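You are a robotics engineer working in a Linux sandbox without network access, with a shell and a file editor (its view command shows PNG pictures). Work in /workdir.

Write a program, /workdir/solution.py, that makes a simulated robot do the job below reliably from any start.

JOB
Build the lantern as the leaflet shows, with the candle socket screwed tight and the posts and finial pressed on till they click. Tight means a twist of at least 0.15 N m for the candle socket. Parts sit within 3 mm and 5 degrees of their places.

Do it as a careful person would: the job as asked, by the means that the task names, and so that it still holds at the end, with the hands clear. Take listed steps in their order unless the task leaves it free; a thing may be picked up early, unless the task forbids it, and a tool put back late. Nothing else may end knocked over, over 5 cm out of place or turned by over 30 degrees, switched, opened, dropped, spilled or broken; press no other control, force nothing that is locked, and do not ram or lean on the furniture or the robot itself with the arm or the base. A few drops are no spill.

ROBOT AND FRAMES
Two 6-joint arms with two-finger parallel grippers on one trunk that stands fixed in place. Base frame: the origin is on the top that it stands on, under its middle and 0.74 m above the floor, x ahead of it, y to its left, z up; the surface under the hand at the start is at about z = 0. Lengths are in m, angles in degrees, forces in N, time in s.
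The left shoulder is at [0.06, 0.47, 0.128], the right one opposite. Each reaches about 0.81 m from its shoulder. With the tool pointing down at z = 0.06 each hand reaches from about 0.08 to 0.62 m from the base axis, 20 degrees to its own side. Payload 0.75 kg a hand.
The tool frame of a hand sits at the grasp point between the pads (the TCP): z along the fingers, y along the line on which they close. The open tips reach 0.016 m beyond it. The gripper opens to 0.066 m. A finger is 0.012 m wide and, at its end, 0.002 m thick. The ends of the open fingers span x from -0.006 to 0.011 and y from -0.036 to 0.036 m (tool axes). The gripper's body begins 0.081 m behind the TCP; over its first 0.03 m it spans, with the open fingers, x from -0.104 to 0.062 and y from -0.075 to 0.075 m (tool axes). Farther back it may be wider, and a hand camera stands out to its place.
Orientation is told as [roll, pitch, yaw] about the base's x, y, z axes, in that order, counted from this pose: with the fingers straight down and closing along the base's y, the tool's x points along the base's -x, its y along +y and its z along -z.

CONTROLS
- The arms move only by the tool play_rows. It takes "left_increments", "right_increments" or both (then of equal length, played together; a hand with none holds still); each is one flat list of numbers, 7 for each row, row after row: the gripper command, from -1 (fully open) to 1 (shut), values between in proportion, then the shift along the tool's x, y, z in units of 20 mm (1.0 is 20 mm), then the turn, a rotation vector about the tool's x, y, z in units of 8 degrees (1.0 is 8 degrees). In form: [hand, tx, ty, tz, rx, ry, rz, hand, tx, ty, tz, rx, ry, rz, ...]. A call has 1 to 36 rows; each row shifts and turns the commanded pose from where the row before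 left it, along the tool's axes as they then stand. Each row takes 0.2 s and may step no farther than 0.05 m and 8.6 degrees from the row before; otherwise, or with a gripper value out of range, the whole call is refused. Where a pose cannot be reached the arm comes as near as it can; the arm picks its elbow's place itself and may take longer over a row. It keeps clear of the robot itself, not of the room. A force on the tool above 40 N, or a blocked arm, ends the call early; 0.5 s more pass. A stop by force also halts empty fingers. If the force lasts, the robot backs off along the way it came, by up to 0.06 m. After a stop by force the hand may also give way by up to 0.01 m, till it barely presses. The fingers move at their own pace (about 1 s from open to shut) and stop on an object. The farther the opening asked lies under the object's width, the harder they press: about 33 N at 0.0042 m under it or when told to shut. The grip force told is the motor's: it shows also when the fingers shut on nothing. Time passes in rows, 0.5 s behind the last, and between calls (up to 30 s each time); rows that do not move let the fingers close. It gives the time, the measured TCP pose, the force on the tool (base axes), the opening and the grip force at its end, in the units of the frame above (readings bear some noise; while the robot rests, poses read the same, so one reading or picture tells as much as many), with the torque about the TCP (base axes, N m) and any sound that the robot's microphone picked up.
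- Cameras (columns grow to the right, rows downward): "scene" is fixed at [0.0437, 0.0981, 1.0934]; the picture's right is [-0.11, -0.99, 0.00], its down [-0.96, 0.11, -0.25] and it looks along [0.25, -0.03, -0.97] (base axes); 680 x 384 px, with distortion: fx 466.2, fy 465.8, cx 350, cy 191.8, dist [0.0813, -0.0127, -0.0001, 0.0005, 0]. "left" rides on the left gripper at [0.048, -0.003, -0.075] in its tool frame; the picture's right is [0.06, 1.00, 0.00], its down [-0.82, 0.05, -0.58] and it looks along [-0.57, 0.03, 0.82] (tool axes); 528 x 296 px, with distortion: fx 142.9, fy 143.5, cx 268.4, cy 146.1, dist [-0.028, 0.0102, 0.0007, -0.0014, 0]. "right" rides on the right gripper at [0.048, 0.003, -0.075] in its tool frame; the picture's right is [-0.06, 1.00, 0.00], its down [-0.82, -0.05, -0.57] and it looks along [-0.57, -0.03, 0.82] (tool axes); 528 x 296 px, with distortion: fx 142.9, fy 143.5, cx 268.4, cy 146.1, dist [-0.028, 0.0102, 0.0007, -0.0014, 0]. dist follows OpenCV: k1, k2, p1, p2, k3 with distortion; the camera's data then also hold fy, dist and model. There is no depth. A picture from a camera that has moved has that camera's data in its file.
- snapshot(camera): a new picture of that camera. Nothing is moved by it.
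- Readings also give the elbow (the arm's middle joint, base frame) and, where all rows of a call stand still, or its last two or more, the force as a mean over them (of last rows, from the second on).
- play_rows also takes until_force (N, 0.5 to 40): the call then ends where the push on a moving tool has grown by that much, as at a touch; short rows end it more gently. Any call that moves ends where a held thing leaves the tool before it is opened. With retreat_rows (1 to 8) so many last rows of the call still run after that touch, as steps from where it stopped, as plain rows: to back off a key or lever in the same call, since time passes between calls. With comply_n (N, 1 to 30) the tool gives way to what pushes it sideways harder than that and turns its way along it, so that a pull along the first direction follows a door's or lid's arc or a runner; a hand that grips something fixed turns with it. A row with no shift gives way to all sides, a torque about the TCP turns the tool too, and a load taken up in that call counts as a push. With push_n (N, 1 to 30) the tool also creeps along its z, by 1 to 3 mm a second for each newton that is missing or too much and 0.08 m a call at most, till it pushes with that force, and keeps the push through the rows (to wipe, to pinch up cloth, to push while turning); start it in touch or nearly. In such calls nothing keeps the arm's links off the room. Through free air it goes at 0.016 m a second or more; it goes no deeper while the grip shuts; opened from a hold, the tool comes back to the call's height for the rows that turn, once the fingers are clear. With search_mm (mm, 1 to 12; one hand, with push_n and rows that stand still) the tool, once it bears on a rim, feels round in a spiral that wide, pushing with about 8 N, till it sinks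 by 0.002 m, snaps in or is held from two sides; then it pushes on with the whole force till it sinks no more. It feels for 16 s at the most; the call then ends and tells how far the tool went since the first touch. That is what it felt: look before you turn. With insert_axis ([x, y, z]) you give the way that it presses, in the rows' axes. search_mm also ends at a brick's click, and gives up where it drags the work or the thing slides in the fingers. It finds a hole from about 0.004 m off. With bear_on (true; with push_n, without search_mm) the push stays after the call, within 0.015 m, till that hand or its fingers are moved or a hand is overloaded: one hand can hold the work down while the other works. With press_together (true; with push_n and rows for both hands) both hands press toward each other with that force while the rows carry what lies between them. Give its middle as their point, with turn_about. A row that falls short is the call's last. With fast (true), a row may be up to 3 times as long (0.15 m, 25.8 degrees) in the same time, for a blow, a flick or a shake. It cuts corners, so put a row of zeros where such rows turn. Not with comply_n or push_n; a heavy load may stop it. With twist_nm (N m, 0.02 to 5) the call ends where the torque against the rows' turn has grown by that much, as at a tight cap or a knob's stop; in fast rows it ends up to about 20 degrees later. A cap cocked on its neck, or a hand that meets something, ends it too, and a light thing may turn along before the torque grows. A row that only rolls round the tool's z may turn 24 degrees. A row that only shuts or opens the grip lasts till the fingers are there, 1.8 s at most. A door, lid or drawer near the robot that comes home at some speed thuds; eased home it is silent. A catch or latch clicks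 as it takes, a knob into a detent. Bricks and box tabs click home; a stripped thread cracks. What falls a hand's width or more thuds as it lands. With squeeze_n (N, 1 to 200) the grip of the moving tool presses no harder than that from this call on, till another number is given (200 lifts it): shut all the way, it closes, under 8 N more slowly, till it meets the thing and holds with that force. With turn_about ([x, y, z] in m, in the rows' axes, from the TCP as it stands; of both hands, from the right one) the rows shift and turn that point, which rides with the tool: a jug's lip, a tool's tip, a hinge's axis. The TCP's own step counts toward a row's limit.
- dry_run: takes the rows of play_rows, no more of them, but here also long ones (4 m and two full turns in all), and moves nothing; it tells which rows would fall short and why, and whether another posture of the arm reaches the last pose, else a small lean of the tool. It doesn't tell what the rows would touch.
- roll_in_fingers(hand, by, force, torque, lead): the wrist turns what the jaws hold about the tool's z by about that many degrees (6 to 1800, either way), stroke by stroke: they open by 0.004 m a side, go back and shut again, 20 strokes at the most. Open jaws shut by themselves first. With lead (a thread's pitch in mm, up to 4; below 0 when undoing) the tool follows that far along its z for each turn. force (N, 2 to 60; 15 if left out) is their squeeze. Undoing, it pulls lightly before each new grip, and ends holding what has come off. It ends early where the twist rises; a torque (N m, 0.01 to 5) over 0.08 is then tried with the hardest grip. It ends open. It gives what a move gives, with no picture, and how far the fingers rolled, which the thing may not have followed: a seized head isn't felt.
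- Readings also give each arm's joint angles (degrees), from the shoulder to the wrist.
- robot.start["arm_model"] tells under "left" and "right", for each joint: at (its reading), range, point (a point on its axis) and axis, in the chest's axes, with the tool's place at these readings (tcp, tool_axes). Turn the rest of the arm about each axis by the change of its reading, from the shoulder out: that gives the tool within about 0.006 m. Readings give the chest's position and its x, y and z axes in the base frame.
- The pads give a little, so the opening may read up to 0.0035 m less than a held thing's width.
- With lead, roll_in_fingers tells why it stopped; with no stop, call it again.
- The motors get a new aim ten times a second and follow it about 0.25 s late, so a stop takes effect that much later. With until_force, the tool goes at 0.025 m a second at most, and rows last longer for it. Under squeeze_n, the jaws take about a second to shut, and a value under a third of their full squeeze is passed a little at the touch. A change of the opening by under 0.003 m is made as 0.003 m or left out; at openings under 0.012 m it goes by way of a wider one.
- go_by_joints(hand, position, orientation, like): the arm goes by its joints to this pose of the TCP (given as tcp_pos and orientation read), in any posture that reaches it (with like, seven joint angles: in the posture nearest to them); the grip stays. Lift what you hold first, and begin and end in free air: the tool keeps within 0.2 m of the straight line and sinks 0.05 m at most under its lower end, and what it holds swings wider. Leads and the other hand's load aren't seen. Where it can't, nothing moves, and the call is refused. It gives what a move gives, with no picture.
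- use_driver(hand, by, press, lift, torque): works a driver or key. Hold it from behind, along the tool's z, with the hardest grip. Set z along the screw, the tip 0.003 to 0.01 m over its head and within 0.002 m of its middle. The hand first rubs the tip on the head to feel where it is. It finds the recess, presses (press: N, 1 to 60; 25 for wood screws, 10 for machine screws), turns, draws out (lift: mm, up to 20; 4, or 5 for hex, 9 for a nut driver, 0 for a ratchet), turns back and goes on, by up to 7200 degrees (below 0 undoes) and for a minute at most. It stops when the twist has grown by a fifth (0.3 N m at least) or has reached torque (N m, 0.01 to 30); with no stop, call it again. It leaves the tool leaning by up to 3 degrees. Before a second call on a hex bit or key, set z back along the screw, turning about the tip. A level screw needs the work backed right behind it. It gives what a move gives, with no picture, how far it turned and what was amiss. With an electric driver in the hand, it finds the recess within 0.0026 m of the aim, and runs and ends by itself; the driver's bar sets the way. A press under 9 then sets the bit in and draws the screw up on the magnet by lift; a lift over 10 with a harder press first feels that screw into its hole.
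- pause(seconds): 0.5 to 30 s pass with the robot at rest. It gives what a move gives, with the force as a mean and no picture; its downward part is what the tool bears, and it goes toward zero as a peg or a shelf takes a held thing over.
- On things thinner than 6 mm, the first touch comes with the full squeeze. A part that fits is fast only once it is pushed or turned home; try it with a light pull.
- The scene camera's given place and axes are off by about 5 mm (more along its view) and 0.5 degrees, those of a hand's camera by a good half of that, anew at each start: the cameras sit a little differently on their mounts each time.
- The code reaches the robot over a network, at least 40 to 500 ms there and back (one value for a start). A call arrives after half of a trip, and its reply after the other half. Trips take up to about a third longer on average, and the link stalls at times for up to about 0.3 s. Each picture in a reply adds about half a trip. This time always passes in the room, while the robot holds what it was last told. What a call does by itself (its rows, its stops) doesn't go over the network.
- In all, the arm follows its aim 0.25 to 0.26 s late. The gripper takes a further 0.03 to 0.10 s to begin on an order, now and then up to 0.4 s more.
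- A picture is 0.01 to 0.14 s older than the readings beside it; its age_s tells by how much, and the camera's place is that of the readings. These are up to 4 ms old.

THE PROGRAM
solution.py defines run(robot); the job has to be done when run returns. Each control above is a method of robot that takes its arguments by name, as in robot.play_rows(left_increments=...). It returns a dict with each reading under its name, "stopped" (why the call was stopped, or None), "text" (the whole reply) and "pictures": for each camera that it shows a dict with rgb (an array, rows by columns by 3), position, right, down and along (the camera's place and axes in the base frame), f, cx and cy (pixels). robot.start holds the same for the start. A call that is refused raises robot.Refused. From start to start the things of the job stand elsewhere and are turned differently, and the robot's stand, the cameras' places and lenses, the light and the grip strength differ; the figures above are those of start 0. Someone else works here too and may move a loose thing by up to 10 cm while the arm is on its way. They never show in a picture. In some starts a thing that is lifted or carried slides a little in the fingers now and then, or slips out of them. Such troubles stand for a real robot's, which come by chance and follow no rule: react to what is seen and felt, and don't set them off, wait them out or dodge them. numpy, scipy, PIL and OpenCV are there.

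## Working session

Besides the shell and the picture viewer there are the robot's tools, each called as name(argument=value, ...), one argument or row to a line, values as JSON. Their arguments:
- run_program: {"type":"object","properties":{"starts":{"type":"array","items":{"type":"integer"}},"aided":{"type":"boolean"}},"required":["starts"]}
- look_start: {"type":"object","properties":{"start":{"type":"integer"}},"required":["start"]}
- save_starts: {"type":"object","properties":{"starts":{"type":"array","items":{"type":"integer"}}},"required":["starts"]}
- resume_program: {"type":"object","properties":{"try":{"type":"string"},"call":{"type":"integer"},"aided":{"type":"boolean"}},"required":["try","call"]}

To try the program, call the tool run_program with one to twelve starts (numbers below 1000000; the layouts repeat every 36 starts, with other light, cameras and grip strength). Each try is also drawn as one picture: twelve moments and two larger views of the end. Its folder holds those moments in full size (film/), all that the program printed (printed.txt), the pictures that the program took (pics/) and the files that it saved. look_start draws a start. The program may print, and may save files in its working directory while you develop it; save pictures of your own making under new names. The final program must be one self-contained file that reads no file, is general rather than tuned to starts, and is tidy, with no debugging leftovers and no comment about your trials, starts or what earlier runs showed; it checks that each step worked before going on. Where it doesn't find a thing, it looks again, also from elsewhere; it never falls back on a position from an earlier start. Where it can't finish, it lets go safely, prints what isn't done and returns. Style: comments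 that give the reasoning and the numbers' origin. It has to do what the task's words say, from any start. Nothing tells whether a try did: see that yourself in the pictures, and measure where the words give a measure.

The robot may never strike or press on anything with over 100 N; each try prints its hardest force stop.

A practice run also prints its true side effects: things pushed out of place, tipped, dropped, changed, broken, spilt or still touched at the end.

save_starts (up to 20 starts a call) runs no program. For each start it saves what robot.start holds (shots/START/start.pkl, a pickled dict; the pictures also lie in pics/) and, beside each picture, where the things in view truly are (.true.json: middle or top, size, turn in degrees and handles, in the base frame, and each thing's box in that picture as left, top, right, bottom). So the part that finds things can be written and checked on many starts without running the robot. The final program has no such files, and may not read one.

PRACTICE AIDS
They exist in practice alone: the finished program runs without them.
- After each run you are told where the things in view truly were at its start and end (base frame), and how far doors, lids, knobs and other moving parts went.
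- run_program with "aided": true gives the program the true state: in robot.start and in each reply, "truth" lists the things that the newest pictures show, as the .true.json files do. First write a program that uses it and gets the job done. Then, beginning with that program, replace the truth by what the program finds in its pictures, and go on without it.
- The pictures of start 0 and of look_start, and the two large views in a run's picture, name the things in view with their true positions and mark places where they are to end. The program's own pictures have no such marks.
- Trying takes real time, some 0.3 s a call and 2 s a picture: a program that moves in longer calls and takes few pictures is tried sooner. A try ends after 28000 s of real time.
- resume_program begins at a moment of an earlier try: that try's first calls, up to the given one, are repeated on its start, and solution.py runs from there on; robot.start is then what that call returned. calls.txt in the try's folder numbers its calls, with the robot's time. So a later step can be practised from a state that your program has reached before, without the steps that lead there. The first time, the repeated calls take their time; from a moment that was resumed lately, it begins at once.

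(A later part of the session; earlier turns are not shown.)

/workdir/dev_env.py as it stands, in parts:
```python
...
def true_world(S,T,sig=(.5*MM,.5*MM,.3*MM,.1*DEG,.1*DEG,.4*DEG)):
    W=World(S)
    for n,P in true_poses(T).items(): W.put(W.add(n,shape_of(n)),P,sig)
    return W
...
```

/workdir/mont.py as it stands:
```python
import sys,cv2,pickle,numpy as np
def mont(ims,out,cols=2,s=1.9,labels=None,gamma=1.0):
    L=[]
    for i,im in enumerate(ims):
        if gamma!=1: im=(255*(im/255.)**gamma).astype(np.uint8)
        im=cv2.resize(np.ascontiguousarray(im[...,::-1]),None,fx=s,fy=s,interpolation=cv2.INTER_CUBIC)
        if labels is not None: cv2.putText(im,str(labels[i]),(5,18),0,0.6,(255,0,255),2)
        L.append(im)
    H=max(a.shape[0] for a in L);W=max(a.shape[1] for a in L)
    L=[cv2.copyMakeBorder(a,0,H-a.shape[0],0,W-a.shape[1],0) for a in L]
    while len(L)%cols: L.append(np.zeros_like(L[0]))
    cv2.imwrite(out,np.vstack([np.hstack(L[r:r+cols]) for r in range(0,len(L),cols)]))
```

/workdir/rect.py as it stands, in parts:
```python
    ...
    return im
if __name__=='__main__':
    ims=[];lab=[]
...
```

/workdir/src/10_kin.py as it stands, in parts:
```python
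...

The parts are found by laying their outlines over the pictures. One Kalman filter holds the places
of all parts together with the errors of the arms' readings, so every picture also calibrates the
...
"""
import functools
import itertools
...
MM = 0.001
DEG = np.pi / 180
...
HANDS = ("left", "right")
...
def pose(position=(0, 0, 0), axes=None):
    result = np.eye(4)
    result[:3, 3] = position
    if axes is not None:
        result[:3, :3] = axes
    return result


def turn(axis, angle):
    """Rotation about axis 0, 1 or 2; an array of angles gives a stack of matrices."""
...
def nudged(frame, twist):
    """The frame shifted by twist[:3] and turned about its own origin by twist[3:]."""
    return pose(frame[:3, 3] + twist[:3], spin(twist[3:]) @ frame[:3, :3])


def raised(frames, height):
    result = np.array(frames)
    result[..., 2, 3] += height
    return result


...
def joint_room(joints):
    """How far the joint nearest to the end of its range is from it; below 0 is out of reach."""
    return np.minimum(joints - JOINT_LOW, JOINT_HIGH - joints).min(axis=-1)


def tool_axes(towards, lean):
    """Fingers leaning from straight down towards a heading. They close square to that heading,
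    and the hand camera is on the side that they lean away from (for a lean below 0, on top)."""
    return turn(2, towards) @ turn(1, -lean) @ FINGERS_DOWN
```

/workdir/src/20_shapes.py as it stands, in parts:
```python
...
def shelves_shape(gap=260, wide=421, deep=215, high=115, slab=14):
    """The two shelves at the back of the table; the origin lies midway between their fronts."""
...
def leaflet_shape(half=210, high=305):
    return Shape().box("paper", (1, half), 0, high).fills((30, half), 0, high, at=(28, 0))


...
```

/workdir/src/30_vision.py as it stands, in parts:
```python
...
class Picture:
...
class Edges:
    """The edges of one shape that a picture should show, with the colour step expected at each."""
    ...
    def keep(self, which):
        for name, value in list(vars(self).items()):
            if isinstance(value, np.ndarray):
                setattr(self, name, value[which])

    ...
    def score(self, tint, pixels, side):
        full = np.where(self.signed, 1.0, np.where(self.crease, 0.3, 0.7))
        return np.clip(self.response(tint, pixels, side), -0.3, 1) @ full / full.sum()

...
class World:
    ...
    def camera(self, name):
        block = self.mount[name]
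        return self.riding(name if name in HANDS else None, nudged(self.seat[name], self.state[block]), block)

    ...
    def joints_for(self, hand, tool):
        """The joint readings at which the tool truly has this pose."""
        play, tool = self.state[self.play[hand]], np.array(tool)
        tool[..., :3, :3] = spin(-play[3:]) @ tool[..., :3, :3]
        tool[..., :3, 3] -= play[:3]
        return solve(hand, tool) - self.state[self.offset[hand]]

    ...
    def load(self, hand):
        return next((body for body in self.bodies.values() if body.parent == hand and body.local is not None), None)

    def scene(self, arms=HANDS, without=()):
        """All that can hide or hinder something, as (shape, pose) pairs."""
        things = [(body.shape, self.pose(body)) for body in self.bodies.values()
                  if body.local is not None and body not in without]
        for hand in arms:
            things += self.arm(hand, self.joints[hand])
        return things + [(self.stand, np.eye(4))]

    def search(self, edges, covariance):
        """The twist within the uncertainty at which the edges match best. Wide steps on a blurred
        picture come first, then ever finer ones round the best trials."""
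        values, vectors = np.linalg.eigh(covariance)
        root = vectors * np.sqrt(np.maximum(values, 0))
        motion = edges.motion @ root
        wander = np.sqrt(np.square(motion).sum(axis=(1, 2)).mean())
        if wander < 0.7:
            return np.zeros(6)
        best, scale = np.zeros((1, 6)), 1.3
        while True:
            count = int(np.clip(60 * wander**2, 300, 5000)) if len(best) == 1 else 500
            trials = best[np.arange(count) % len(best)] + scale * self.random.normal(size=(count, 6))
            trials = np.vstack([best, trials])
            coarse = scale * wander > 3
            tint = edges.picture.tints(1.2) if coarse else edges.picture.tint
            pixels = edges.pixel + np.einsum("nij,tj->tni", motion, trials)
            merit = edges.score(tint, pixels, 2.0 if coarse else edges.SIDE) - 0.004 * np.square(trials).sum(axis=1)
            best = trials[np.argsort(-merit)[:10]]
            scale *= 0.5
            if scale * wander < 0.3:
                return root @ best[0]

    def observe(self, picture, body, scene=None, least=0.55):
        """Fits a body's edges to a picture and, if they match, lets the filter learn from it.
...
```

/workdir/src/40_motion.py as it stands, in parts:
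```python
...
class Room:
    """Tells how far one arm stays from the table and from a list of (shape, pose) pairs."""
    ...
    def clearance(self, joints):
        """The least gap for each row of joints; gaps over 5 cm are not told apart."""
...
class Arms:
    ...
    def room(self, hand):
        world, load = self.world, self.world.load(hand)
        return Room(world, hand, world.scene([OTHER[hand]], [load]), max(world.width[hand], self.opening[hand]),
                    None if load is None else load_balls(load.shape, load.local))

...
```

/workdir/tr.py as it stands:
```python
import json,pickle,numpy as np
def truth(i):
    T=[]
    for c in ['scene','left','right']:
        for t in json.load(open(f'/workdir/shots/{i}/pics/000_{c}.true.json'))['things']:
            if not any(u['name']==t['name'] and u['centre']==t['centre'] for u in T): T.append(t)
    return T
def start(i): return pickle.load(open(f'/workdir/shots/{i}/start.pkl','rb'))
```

```bash
cd /workdir; cat > src/50_plan.py <<'EOF'
# ---------------------------------------------------------------------------------- choosing grips

Plan = collections.namedtuple("Plan", "cost hand part grip goal")
# grips: (cost, tool pose on the part); width: of the part between the pads; opening: of the fingers
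# round it; squeeze in N; lift: what frees it from where it stands; stroke: its way into its place.
Handling = collections.namedtuple("Handling", "grips width opening squeeze lift stroke")
ALL_ROUND = np.arange(24) * 15 * DEG
SQUARE = np.arange(4) * 90 * DEG
STANDOFF = 25 * MM      # how far over a grip or a hole the free travel ends


def pinches(point, depth, headings, leans, middle=2.5):
    """Grips with the fingertips so many mm past a point. Upright ones are preferred: they see and
    press best. The fingers' middle lies 2.5 mm along the tool's x."""
    return [((lean / 40) ** 2 * (1.5 if lean < 0 else 1),
             pose(np.array(point) * MM, tool_axes(towards, lean * DEG)) @ pose(np.array([-middle, 0, depth - 16]) * MM))
            for towards in headings for lean in leans]


def pane_grips():
    return [(cost + abs(along) / 40, grip) for along in (0, 14, -14, 26, -26)
            for cost, grip in pinches((along, 0, 119), 11, SQUARE[::2], range(-40, 71, 10))]


def frame_grips():
    """Across a bar, as deep as the table allows."""
    grips = []
    for side, along, lean in itertools.product(SQUARE, (0, 18, -18), range(-35, 56, 10)):
        low = 2.2 + 5 * np.cos(lean * DEG) + 5 * abs(np.sin(lean * DEG))
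        grips += [(cost + abs(along) / 30, pose(axes=turn(2, side)) @ grip)
                  for cost, grip in pinches((along, 56, low), 5, SQUARE[::2], [lean])]
    return grips


def righting_grips(height, depth):
    """Grips on a lying part that lean by 90 degrees less once it stands; an even split is preferred."""
    return [(((abs(lean) - 40) / 40) ** 2, grip) for lean in range(-90, 91, 5) if abs(lean) >= 25
            for _, grip in pinches((0, 0, height), depth, SQUARE[::2], [lean])]


def handling(grips, width, spare, squeeze, lift, stroke):
    return Handling(grips, width * MM, min((width + 2 * spare) * MM, OPEN), squeeze, lift * MM, stroke * MM)


DISH = handling(pinches((0, 0, 11), 8.3, ALL_ROUND, (0, 12, -12, 24)), 55, 6, 15, 25, 17)
LYING_SOCKET = handling(righting_grips(29, 8), 28.5, 7, 200, 30, 5)
# Screwing turns the hand round its own axis, which has to be the socket's.
SOCKET = handling(pinches((0, 0, 30), 9, ALL_ROUND, [0], middle=0), 28.5, 7, 200, 25, 15)
CANDLE = handling(pinches((0, 0, 44), 11, ALL_ROUND, (0, 15, -15, 30, 45)), 20, 8, 15, 25, 20)
POST = handling(pinches((0, 0, 114), 14, SQUARE, range(-30, 61, 10)), 23, 6, 200, 30, 15)
PANE = handling(pane_grips(), 4, 7, 200, 40, 131)
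FRAME = handling(frame_grips(), 32, 7, 200, 25, 12)
ROOF = handling(pinches((0, 0, 60), 8, ALL_ROUND, range(-30, 61, 10)), 32, 7, 200, 25, 13)
FINIAL = handling(righting_grips(19.4, 8), 28, 7, 200, 30, 12)


def turned(frame, headings, cost=0.0):
    """Goals that differ by a turn about their upright axis."""
    return [(cost, frame @ pose(axes=turn(2, towards))) for towards in headings]


def strain(room, tools, heights):
    """A cost for each tool pose, also raised by some heights: 0 where the joints and the gaps are
    roomy, growing as either gets tight, infinite where it cannot be done."""
    _, first, back = np.unique(tools.reshape(-1, 16).round(4) + 0.0, axis=0, return_index=True, return_inverse=True)
    distinct = tools.reshape(-1, 4, 4)[first]
    joints = np.array([room.world.joints_for(room.hand, raised(distinct, height)) for height in heights])
    spare = joint_room(joints).min(axis=0)
    # The wrist must not have to swing over on the way up.
    spare[np.abs(joints[-1] - joints[0]).max(axis=1) > 70 * DEG] = -1
    gap = np.where(spare > 0, 0.05, -1.0)
    for rows in joints:
        some = np.flatnonzero(gap > 0)
        if len(some):
            gap[some] = np.minimum(gap[some], room.clearance(rows[some]))
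    cost = (np.maximum(1 - spare / (10 * DEG), 0) * 1.5 + np.maximum(1 - gap / (5 * MM), 0) * 4
            + np.maximum(1 - gap / (15 * MM), 0) + np.square(joints[0][:, [3, 5]] / (170 * DEG)).sum(axis=1) * 0.4)
    return np.where(gap > 0, cost, np.inf)[back.ravel()].reshape(tools.shape[:-2])


def choose(world, part, how, goals, hands=HANDS):
    """The hand, grip and goal that take a part to one of its goals with the least strain."""
    grip_cost, grips = (np.array(column) for column in zip(*how.grips))
    goal_cost, frames = (np.array(column) for column in zip(*goals))
    best = Plan(np.inf, None, part, None, None)
    for hand in hands:
        here = Room(world, hand, world.scene(()), how.opening)
        taking = grip_cost + strain(here, world.pose(part) @ grips, (0, STANDOFF, how.lift + 10 * MM))
        usable = np.flatnonzero(taking < best.cost)
        if len(usable):
            there = Room(world, hand, world.scene((), [part]), how.opening)
            total = (taking[usable] + goal_cost[:, None]
                     + strain(there, frames[:, None] @ grips[usable], (0, how.stroke, how.stroke + STANDOFF)))
            goal, grip = np.unravel_index(total.argmin(), total.shape)
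            if total.min() < best.cost:
                best = Plan(total.min(), hand, part, grips[usable[grip]], frames[goal])
    return best


# Where each part belongs, in the frame of what carries it.
DISH_PLACE = pose((0, 0, BASE_TOP))
SOCKET_PLACE = pose((0, 0, BASE_TOP + 2 * MM))
CANDLE_PLACE = pose((0, 0, 21 * MM))
POST_PLACES = [pose((POST_OFFSET * x, POST_OFFSET * y, BASE_TOP)) for x, y in CORNERS]
PANE_PLACES = [pose(axes=turn(2, side)) @ pose((POST_OFFSET, 0, BASE_TOP), turn(2, 90 * DEG)) for side in SQUARE]
FRAME_PLACE = pose((0, 0, BASE_TOP + 130 * MM))
ROOF_PLACE = pose((0, 0, 0.5 * MM))
FINIAL_PLACE = pose((0, 0, 67.5 * MM))
# The leaflet's order of the panes, and their order round the lantern, anticlockwise from above.
PANES = ("green", "blue", "red", "yellow")
PANES_ROUND = ("red", "yellow", "blue", "green")
EOF
sed -i 's/^import functools/import collections\nimport functools/' src/10_kin.py
cat >> dev_env.py <<'EOF'
def add_furniture(W,pic=None):
    b=W.add('shelves',shelves_shape());l=W.add('leaflet',leaflet_shape())
    if pic is None: return
    def scan(body,frames,sig):
        best=(-1,None)
        for F in frames:
            W.put(body,F,sig);e=Edges(pic,W.camera('scene')[0],body.shape,F,W.scene())
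            if len(e)<30: continue
            e.keep(np.random.permutation(len(e))[:200])
            g=np.arange(-.026,.027,.002);tr=np.array([(x,y,0,0,0,0) for x in g for y in g])
            s=e.score(pic.tint,e.pixel+np.einsum('nij,tj->tni',e.motion,tr),1.25)
            if s.max()>best[0]: best=(s.max(),nudged(F,tr[s.argmax()]))
        W.put(body,best[1],sig);return best[0]
    a=scan(l,[pose([x,y,0],turn(2,a*DEG)@turn(1,30*DEG)) for x in np.arange(.35,.61,.05) for y in np.arange(-.05,.26,.05) for a in(-3,0,3)],[.003,.003,0,0,0,.02])
    c=scan(b,[pose([x,y,0]) for x in(.49,.54,.59) for y in np.arange(-.05,.21,.05)],[.003,.003,0,0,0,0])
    return a,c
EOF
cat > feas.py <<'EOF'
from dev_env import *
import os
def lean_of(T): 
    z=T[:3,2];l=np.arccos(-z[2])/DEG;return int(round(l*(1 if T[2,0]<=1e-6 else -1)))
def world(i):
    f=f'shots/{i}/world.pkl'
    S=start(i);W=true_world(S,truth(i))
    if os.path.exists(f):
        add_furniture(W);P=pickle.load(open(f,'rb'))
        for k in P: W.put(W.bodies[k],P[k],[.003]*2+[0]*4)
    else:
        pic=Picture('scene',S['pictures']['scene']);[W.observe(pic,W.bodies[k]) for k in('base','frame') if k in W.bodies]
        print(add_furniture(W,pic),end=' ');pickle.dump({k:W.pose(W.bodies[k]) for k in('shelves','leaflet')},open(f,'wb'))
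    return W
if __name__=='__main__':
  for i in map(int,sys.argv[1:]):
    W=world(i);B=W.bodies;out=[];t=time.time()
    print(i,W.pose(B['shelves'])[:2,3].round(3),W.pose(B['leaflet'])[:2,3].round(3),end=' ')
    if 'base' not in B: print('nobase');continue
    base=W.pose(B['base'])
    def do(name,how,goals,final=None,keep=True):
        if name not in B: out.append(name[:3]+':?');return 0
        p=choose(W,B[name],how,goals)
        if keep: out.append('%s:%s'%(name[:3],'XXX' if p.hand is None else '%s%d/%d(%.1f)'%(p.hand[0],lean_of(W.pose(B[name])@p.grip),lean_of(p.goal@p.grip),p.cost)))
        B[name].local=p.goal if p.hand else goals[0][1]
        return p.cost
    do('dish',DISH,turned(base@DISH_PLACE,ALL_ROUND))
    do('socket',LYING_SOCKET,sum((turned(base@P,ALL_ROUND) for P in PANE_PLACES),[]))
    do('socket',SOCKET,turned(base@SOCKET_PLACE,ALL_ROUND))
    do('candle',CANDLE,turned(base@SOCKET_PLACE@CANDLE_PLACE,ALL_ROUND))
    for k in range(4): do('post%d'%k,POST,turned(base@POST_PLACES[k],SQUARE))
    if all(k in B for k in PANES):
        home={k:B[k].local for k in PANES};costs=[]
        front=int(np.argmin([(base@P)[0,3] for P in PANE_PLACES]))
        for r in list(range(4))+[None]:
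            for k in PANES: B[k].local=home[k]
            rr=np.argmin(costs) if r is None else r
            c=sum(do(k,PANE,turned(base@PANE_PLACES[(front+rr+PANES_ROUND.index(k))%4],SQUARE[::2]),keep=r is None) for k in PANES)
            if r is not None: costs.append(c)
        out.append(str(np.round(costs,0)))
    do('frame',FRAME,turned(base@FRAME_PLACE,SQUARE))
    do('roof',ROOF,turned(base@FRAME_PLACE@ROOF_PLACE,SQUARE))
    do('finial',FINIAL,turned(base@FRAME_PLACE@ROOF_PLACE@FINIAL_PLACE,ALL_ROUND))
    print(' '.join(out),'%.0fs'%(time.time()-t),flush=True)
EOF
export OMP_NUM_THREADS=1 OPENBLAS_NUM_THREADS=1; (python3 feas.py $(seq 0 17) > f1.txt &  python3 feas.py $(seq 18 35) > f2.txt; wait); cat f1.txt f2.txt | sed 's/np.float64//g; s/^([^ ]* [^ ]*) //'
```

```text
0 [0.54  0.062] [0.554 0.054] dis:l0/0(1.0) soc:XXX soc:l0/0(0.0) can:l0/0(0.0) pos:l0/0(0.0) pos:l20/20(0.3) pos:l0/0(0.0) pos:l0/0(0.0) gre:l30/30(0.8) blu:l30/30(0.7) red:l40/40(1.1) yel:l40/40(1.1) [4. 4. 4. 4.] fra:r25/25(1.2) roo:r40/40(1.9) fin:l-37/45(0.2) 1s
1 [0.542 0.07 ] [0.5   0.048] dis:l0/0(1.0) soc:l-25/65(0.7) soc:l0/0(0.0) can:l0/0(0.0) pos:l0/0(0.0) pos:l0/0(0.0) pos:l0/0(0.0) pos:l0/0(0.0) gre:l30/30(0.7) blu:l30/30(0.6) red:l30/30(0.8) yel:l30/30(0.7) [3. 3. 3. 3.] fra:r25/25(1.2) roo:r40/40(1.9) fin:XXX 1s
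2 [0.542 0.07 ] [0.51  0.076] dis:l0/0(1.0) soc:l45/-45(0.2) soc:l0/0(0.0) can:l0/0(0.0) pos:l0/0(0.0) pos:l0/0(0.0) pos:l0/0(0.0) pos:l0/0(0.0) gre:l30/30(0.6) blu:l20/20(0.4) red:l20/20(0.4) yel:l20/20(0.3) [2. 2. 2. 2.] fra:r35/35(1.6) roo:r40/40(2.4) fin:l3/85(2.0) 1s
3 [0.54 0.17] [0.532 0.158] dis:l0/0(1.0) soc:l-40/50(0.3) soc:l0/0(0.0) can:l0/0(0.0) pos:l0/0(0.0) pos:l0/0(0.0) pos:l0/0(0.0) pos:l0/0(0.0) gre:l10/10(0.2) blu:l10/10(0.1) red:l10/10(0.1) yel:l10/10(0.2) [1. 1. 1. 1.] fra:r35/35(2.2) roo:l40/40(1.6) fin:l12/-70(1.2) 1s
4 [0.49  0.018] [0.492 0.014] dis:l0/0(1.0) soc:l30/-60(4.9) soc:r0/0(0.0) can:l0/0(0.0) pos:l10/10(0.1) pos:l0/0(0.0) pos:l0/0(0.0) pos:l0/0(0.0) gre:XXX blu:r30/30(0.6) red:r20/20(0.3) yel:r20/20(0.4) [inf inf inf inf] fra:r5/5(0.7) roo:r10/10(0.5) fin:l12/-70(1.6) 1s
5 [0.54  0.074] [0.54  0.054] dis:l0/0(1.0) soc:l30/-60(0.7) soc:l0/0(0.0) can:l0/0(0.0) pos:l20/20(0.3) pos:l0/0(0.0) pos:l0/0(0.0) pos:l0/0(0.0) gre:l30/30(0.6) blu:l30/30(0.6) red:l40/40(1.1) yel:r50/50(2.1) [inf  5. inf  5.] fra:r25/25(1.1) roo:r30/30(1.8) fin:l2/-80(1.4) 1s
6 [0.54 0.17] [0.468 0.186] dis:l0/0(1.0) soc:l-25/65(2.4) soc:l0/0(0.0) can:l0/0(0.0) pos:l0/0(0.0) pos:l0/0(0.0) pos:l0/0(0.0) pos:l0/0(0.0) gre:l0/0(0.4) blu:l10/10(0.1) red:l0/0(0.0) yel:l10/10(0.3) [1. 1. 2. 1.] fra:r45/45(2.5) roo:r50/50(2.4) fin:l-17/65(1.0) 1s
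7 [0.492 0.12 ] [0.432 0.112] dis:l0/0(1.0) soc:XXX soc:l0/0(0.0) can:l0/0(0.0) pos:l0/0(0.0) pos:l0/0(0.0) pos:l0/0(0.0) pos:l0/0(0.0) gre:l10/10(0.2) blu:l20/20(0.3) red:l20/20(0.3) yel:l20/20(0.4) [1. 1. 1. 1.] fra:r35/35(1.6) roo:r50/50(2.4) fin:l2/-80(1.9) 1s
8 [0.54 0.07] [0.514 0.086] dis:l0/0(1.0) soc:l50/-40(0.3) soc:l0/0(0.0) can:l0/0(0.0) pos:l0/0(0.0) pos:l0/0(0.0) pos:l0/0(0.0) pos:l0/0(0.0) gre:l30/30(0.8) blu:l40/40(1.7) red:r30/30(0.6) yel:r40/40(1.3) [ 4.  6. inf  9.] fra:r15/15(0.8) roo:r30/30(1.3) fin:l-37/45(0.2) 1s
9 [0.54  0.074] [0.536 0.072] dis:l0/0(1.0) soc:l-40/50(0.3) soc:l0/0(0.0) can:l0/0(0.0) pos:l0/0(0.0) pos:l0/0(0.0) pos:l0/0(0.0) pos:l0/0(0.0) gre:l20/20(0.3) blu:l20/20(0.6) red:r30/30(0.6) yel:l30/30(1.0) [3. 4. 3. 4.] fra:r5/5(0.7) roo:r20/20(1.1) fin:l-37/45(0.2) 1s
10 [0.542 0.166] [0.55  0.158] dis:l0/0(1.2) soc:l-5/85(2.6) soc:l0/0(0.0) can:l0/0(0.0) pos:l0/0(0.0) pos:l0/0(0.0) pos:l0/0(0.0) pos:l0/0(0.0) gre:l0/0(0.0) blu:l0/0(0.1) red:l0/0(0.0) yel:l0/0(0.0) [0. 0. 0. 0.] fra:l5/5(0.6) roo:l30/30(1.4) fin:XXX 1s
11 [0.54  0.066] [0.474 0.08 ] dis:l0/0(1.0) soc:l40/-50(0.2) soc:l0/0(0.0) can:l0/0(0.0) pos:l0/0(0.0) pos:l0/0(0.0) pos:l0/0(0.0) pos:l0/0(0.0) gre:r30/30(1.1) blu:l10/10(0.4) red:l20/20(0.3) yel:l20/20(0.5) [2. 2. 2. 2.] fra:r5/5(0.6) roo:r20/20(0.8) fin:l-8/-90(2.6) 1s
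12 [0.542 0.07 ] [0.548 0.066] dis:l0/0(1.0) soc:r-5/85(2.9) soc:l0/0(0.0) can:l0/0(0.0) pos:l0/0(0.0) pos:l0/0(0.0) pos:l0/0(0.0) pos:l10/10(0.1) gre:l30/30(0.7) blu:l30/30(0.6) red:r30/30(0.6) yel:r40/40(1.2) [3. 4. 4. 4.] fra:r15/15(0.8) roo:r30/30(1.1) fin:l-3/-85(1.4) 1s
13 [0.49 0.02] [ 0.49  -0.004] dis:l0/0(1.0) soc:XXX soc:l0/0(0.0) can:l0/0(0.0) pos:l0/0(0.0) pos:l0/0(0.0) pos:l10/10(0.1) pos:l20/20(0.3) gre:l30/30(1.1) blu:r50/50(2.2) red:r-20/-20(0.6) yel:r20/20(0.7) [5. 7. 7. 5.] fra:r5/5(0.7) roo:r20/20(0.8) fin:l-27/55(0.4) 1s
14 [0.542 0.072] [0.536 0.056] dis:l0/0(1.1) soc:l45/-45(0.4) soc:l0/0(0.0) can:l0/0(0.0) pos:l0/0(0.0) pos:l0/0(0.0) pos:l0/0(0.0) pos:l0/0(0.0) gre:r30/30(0.7) blu:l30/30(1.1) red:l40/40(2.0) yel:r30/30(0.6) [ 7.  5. inf  4.] fra:r15/15(0.8) roo:r20/20(0.8) fin:l-37/45(0.2) 1s
15 [0.54  0.072] [0.498 0.088] dis:l0/0(1.0) soc:l40/-50(5.0) soc:l0/0(0.0) can:l0/0(0.0) pos:l10/10(0.1) pos:l0/0(0.0) pos:l0/0(0.0) pos:l0/0(0.0) gre:r30/30(0.7) blu:l30/30(1.0) red:r40/40(1.3) yel:l30/30(1.0) [4. 4. 4. 4.] fra:r15/15(0.8) roo:r30/30(1.2) fin:l7/-75(1.1) 1s
16 [0.54 0.07] [0.544 0.07 ] dis:l0/0(1.0) soc:l-20/70(0.9) soc:l0/0(0.0) can:l0/0(0.0) pos:l0/0(0.0) pos:l0/0(0.0) pos:l0/0(0.0) pos:l0/0(0.0) gre:l30/30(0.6) blu:l30/30(1.1) red:l40/40(1.4) yel:r30/30(0.6) [inf  6.  5.  4.] fra:r15/15(0.8) roo:l30/30(1.2) fin:l-37/45(0.2) 1s
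17 [0.542 0.07 ] [0.526 0.102] dis:l0/0(1.0) soc:l30/-60(0.7) soc:l0/0(0.0) can:l0/0(0.0) pos:l0/0(0.0) pos:l0/0(0.0) pos:l10/10(0.1) pos:l0/0(0.0) gre:l20/20(0.3) blu:l40/40(1.2) red:l40/40(1.2) yel:r40/40(1.1) [4. 4. 5. 4.] fra:r25/25(1.1) roo:r30/30(1.2) fin:l-17/65(0.7) 1s
18 [0.542 0.07 ] [0.544 0.07 ] dis:l0/0(1.0) soc:l-20/70(0.9) soc:l0/0(0.0) can:l15/15(0.1) pos:l0/0(0.0) pos:l0/0(0.0) pos:l0/0(0.0) pos:l0/0(0.0) gre:l20/20(0.3) blu:l30/30(0.7) red:l40/40(1.8) yel:r40/40(1.1) [inf  5. inf  4.] fra:r25/25(1.1) roo:r40/40(1.8) fin:l-37/45(0.2) 1s
19 [0.54  0.074] [0.502 0.048] dis:l0/0(1.0) soc:l-35/55(0.5) soc:l0/0(0.0) can:l0/0(0.0) pos:l20/20(0.3) pos:l0/0(0.0) pos:l0/0(0.0) pos:l0/0(0.0) gre:l20/20(0.3) blu:l30/30(0.6) red:l40/40(1.2) yel:l50/50(2.1) [4. 5. 6. 6.] fra:r35/35(1.7) roo:r40/40(1.8) fin:l-37/45(0.1) 1s
20 [0.54 0.17] [0.476 0.158] dis:l0/0(1.0) soc:l-20/70(0.9) soc:l0/0(0.0) can:l0/0(0.0) pos:l0/0(0.0) pos:l0/0(0.0) pos:l0/0(0.0) pos:l0/0(0.0) gre:l0/0(0.0) blu:l0/0(0.0) red:l0/0(0.1) yel:l10/10(0.1) [0. 0. 0. 0.] fra:r45/45(2.7) roo:l40/40(1.6) fin:l-37/45(0.1) 1s
21 [0.54  0.072] [0.5   0.076] dis:l0/0(1.3) soc:l-40/50(0.4) soc:r0/0(0.0) can:l0/0(0.0) pos:l0/0(0.0) pos:l0/0(0.0) pos:l0/0(0.0) pos:l0/0(0.0) gre:l30/30(0.9) blu:l30/30(0.6) red:r30/30(0.7) yel:l30/30(0.8) [3. 3. 3. 3.] fra:r-5/-5(0.8) roo:r20/20(0.8) fin:l2/-80(1.9) 1s
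22 [0.542 0.072] [0.544 0.09 ] dis:l0/0(1.0) soc:r-40/50(0.1) soc:l0/0(0.0) can:l0/0(0.0) pos:l0/0(0.0) pos:l0/0(0.0) pos:l0/0(0.0) pos:l0/0(0.0) gre:l10/10(0.1) blu:l20/20(0.4) red:l30/30(0.8) yel:l40/40(1.1) [2. 2. 2. 2.] fra:r35/35(1.7) roo:l40/40(1.6) fin:l-37/45(0.1) 1s
23 [0.54  0.072] [0.534 0.058] dis:l0/0(1.0) soc:l-40/50(0.3) soc:r0/0(0.0) can:l0/0(0.0) pos:l0/0(0.0) pos:l0/0(0.0) pos:l10/10(0.1) pos:l0/0(0.0) gre:r30/30(0.6) blu:l40/40(1.5) red:r40/40(1.3) yel:r40/40(1.1) [6. 5. 5. 5.] fra:r-5/-5(0.7) roo:r20/20(0.8) fin:l-37/45(0.2) 1s
24 [0.538 0.166] [0.52  0.136] dis:l0/0(1.0) soc:XXX soc:l0/0(0.0) can:l0/0(0.0) pos:l0/0(0.0) pos:l-10/-10(0.2) pos:l0/0(0.0) pos:l0/0(0.0) gre:l10/10(0.1) blu:l0/0(0.1) red:l0/0(0.1) yel:l0/0(0.0) [0. 0. 0. 0.] fra:r35/35(1.6) roo:l40/40(1.6) fin:l-32/50(0.4) 1s
25 [0.54  0.166] [0.504 0.142] dis:l0/0(1.0) soc:l40/-50(0.4) soc:l0/0(0.0) can:l0/0(0.0) pos:l0/0(0.0) pos:l0/0(0.0) pos:l0/0(0.0) pos:l0/0(0.0) gre:l0/0(0.0) blu:l0/0(0.1) red:l0/0(0.1) yel:l10/10(0.1) [0. 0. 0. 0.] fra:r45/45(2.4) roo:l40/40(1.6) fin:l3/85(2.1) 1s
26 [0.542 0.068] [0.544 0.07 ] dis:l0/0(1.0) soc:l-5/85(5.1) soc:l0/0(0.0) can:l-15/-15(0.4) pos:l20/20(0.3) pos:l0/0(0.0) pos:l0/0(0.0) pos:l0/0(0.0) gre:l30/30(0.7) blu:l40/40(1.1) red:r30/30(0.7) yel:r40/40(1.2) [4. 5. 7. 4.] fra:r15/15(0.8) roo:r30/30(1.2) fin:XXX 1s
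27 [0.54  0.072] [0.544 0.078] dis:l0/0(1.2) soc:l30/-60(0.6) soc:l0/0(0.0) can:l0/0(0.0) pos:l0/0(0.0) pos:l0/0(0.0) pos:l0/0(0.0) pos:l0/0(0.0) gre:l20/20(0.6) blu:l30/30(1.2) red:l30/30(1.1) yel:r30/30(1.0) [4. 4. 4. 4.] fra:r-15/-15(1.0) roo:r30/30(1.3) fin:l-37/45(0.1) 1s
28 [ 0.544 -0.03 ] [ 0.498 -0.056] dis:l0/0(1.0) soc:XXX soc:l0/0(0.0) can:l0/0(0.0) pos:l0/0(0.0) pos:l10/10(0.1) pos:l30/30(0.6) pos:l0/0(0.0) gre:l50/50(7.9) blu:r30/30(0.6) red:r20/20(0.3) yel:r20/20(0.4) [ 9. inf inf  9.] fra:r-5/-5(0.6) roo:r10/10(0.5) fin:l7/-75(1.3) 1s
29 [0.54  0.208] [0.526 0.066] dis:l0/0(1.0) soc:l-40/50(0.3) soc:l0/0(0.0) can:l0/0(0.0) pos:l0/0(0.0) pos:l0/0(0.0) pos:l0/0(0.0) pos:l10/10(0.1) gre:l20/20(0.3) blu:l20/20(0.3) red:l50/50(2.1) yel:l30/30(0.6) [3. 3. 4. 4.] fra:r25/25(1.1) roo:r40/40(1.8) fin:l-37/45(0.1) 1s
30 [0.544 0.204] [0.524 0.074] dis:l0/0(1.0) soc:l-20/70(1.2) soc:l0/0(0.0) can:l0/0(0.0) pos:l0/0(0.0) pos:l0/0(0.0) pos:l0/0(0.0) pos:l0/0(0.0) gre:l20/20(0.3) blu:l20/20(0.7) red:l30/30(1.1) yel:l30/30(0.6) [3. 3. 3. 3.] fra:r-5/-5(0.7) roo:r20/20(0.8) fin:l-37/45(0.2) 1s
31 [0.49 0.12] [0.492 0.12 ] dis:l0/0(1.0) soc:XXX soc:l0/0(0.0) can:l0/0(0.0) pos:l0/0(0.0) pos:l0/0(0.0) pos:l0/0(0.0) pos:l0/0(0.0) gre:l10/10(0.1) blu:l10/10(0.1) red:l10/10(0.1) yel:l20/20(0.4) [1. 1. 1. 1.] fra:r25/25(1.1) roo:r30/30(1.2) fin:l12/-70(0.8) 1s
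32 [0.54  0.068] [0.502 0.102] dis:l0/0(1.0) soc:l-5/85(2.6) soc:l0/0(0.0) can:l0/0(0.0) pos:l0/0(0.0) pos:l0/0(0.0) pos:l0/0(0.0) pos:l10/10(0.1) gre:l30/30(0.7) blu:l30/30(1.0) red:r30/30(1.0) yel:l40/40(1.4) [4. 5. 6. 5.] fra:r-15/-15(0.9) roo:r30/30(1.3) fin:l-37/45(0.1) 1s
33 [ 0.492 -0.068] [0.438 0.078] dis:l0/0(1.0) soc:XXX soc:l0/0(0.0) can:l0/0(0.0) pos:l0/0(0.0) pos:l0/0(0.0) pos:l0/0(0.0) pos:l0/0(0.0) gre:l20/20(0.3) blu:l20/20(0.7) red:l30/30(0.7) yel:r30/30(0.6) [inf  3.  3.  2.] fra:r-5/-5(0.7) roo:r20/20(0.8) fin:l-3/-85(1.8) 1s
34 [0.542 0.17 ] [0.516 0.192] dis:l0/0(1.0) soc:l25/-65(6.2) soc:l0/0(0.0) can:l0/0(0.0) pos:l0/0(0.0) pos:l0/0(0.0) pos:l0/0(0.0) pos:l0/0(0.0) gre:l0/0(0.1) blu:l0/0(0.1) red:l10/10(0.3) yel:l30/30(0.7) [1. 1. 1. 1.] fra:r35/35(2.2) roo:r50/50(2.4) fin:l-37/45(0.2) 1s
35 [0.54 0.07] [0.522 0.062] dis:l0/0(1.0) soc:l-40/50(0.3) soc:l0/0(0.0) can:l0/0(0.0) pos:l0/0(0.0) pos:l0/0(0.0) pos:l0/0(0.0) pos:l20/20(0.3) gre:l20/20(0.7) blu:l30/30(1.0) red:l30/30(1.1) yel:r40/40(2.1) [5. 5. 6. 5.] fra:r25/25(1.1) roo:r40/40(1.8) fin:l7/-75(1.0) 1s
```

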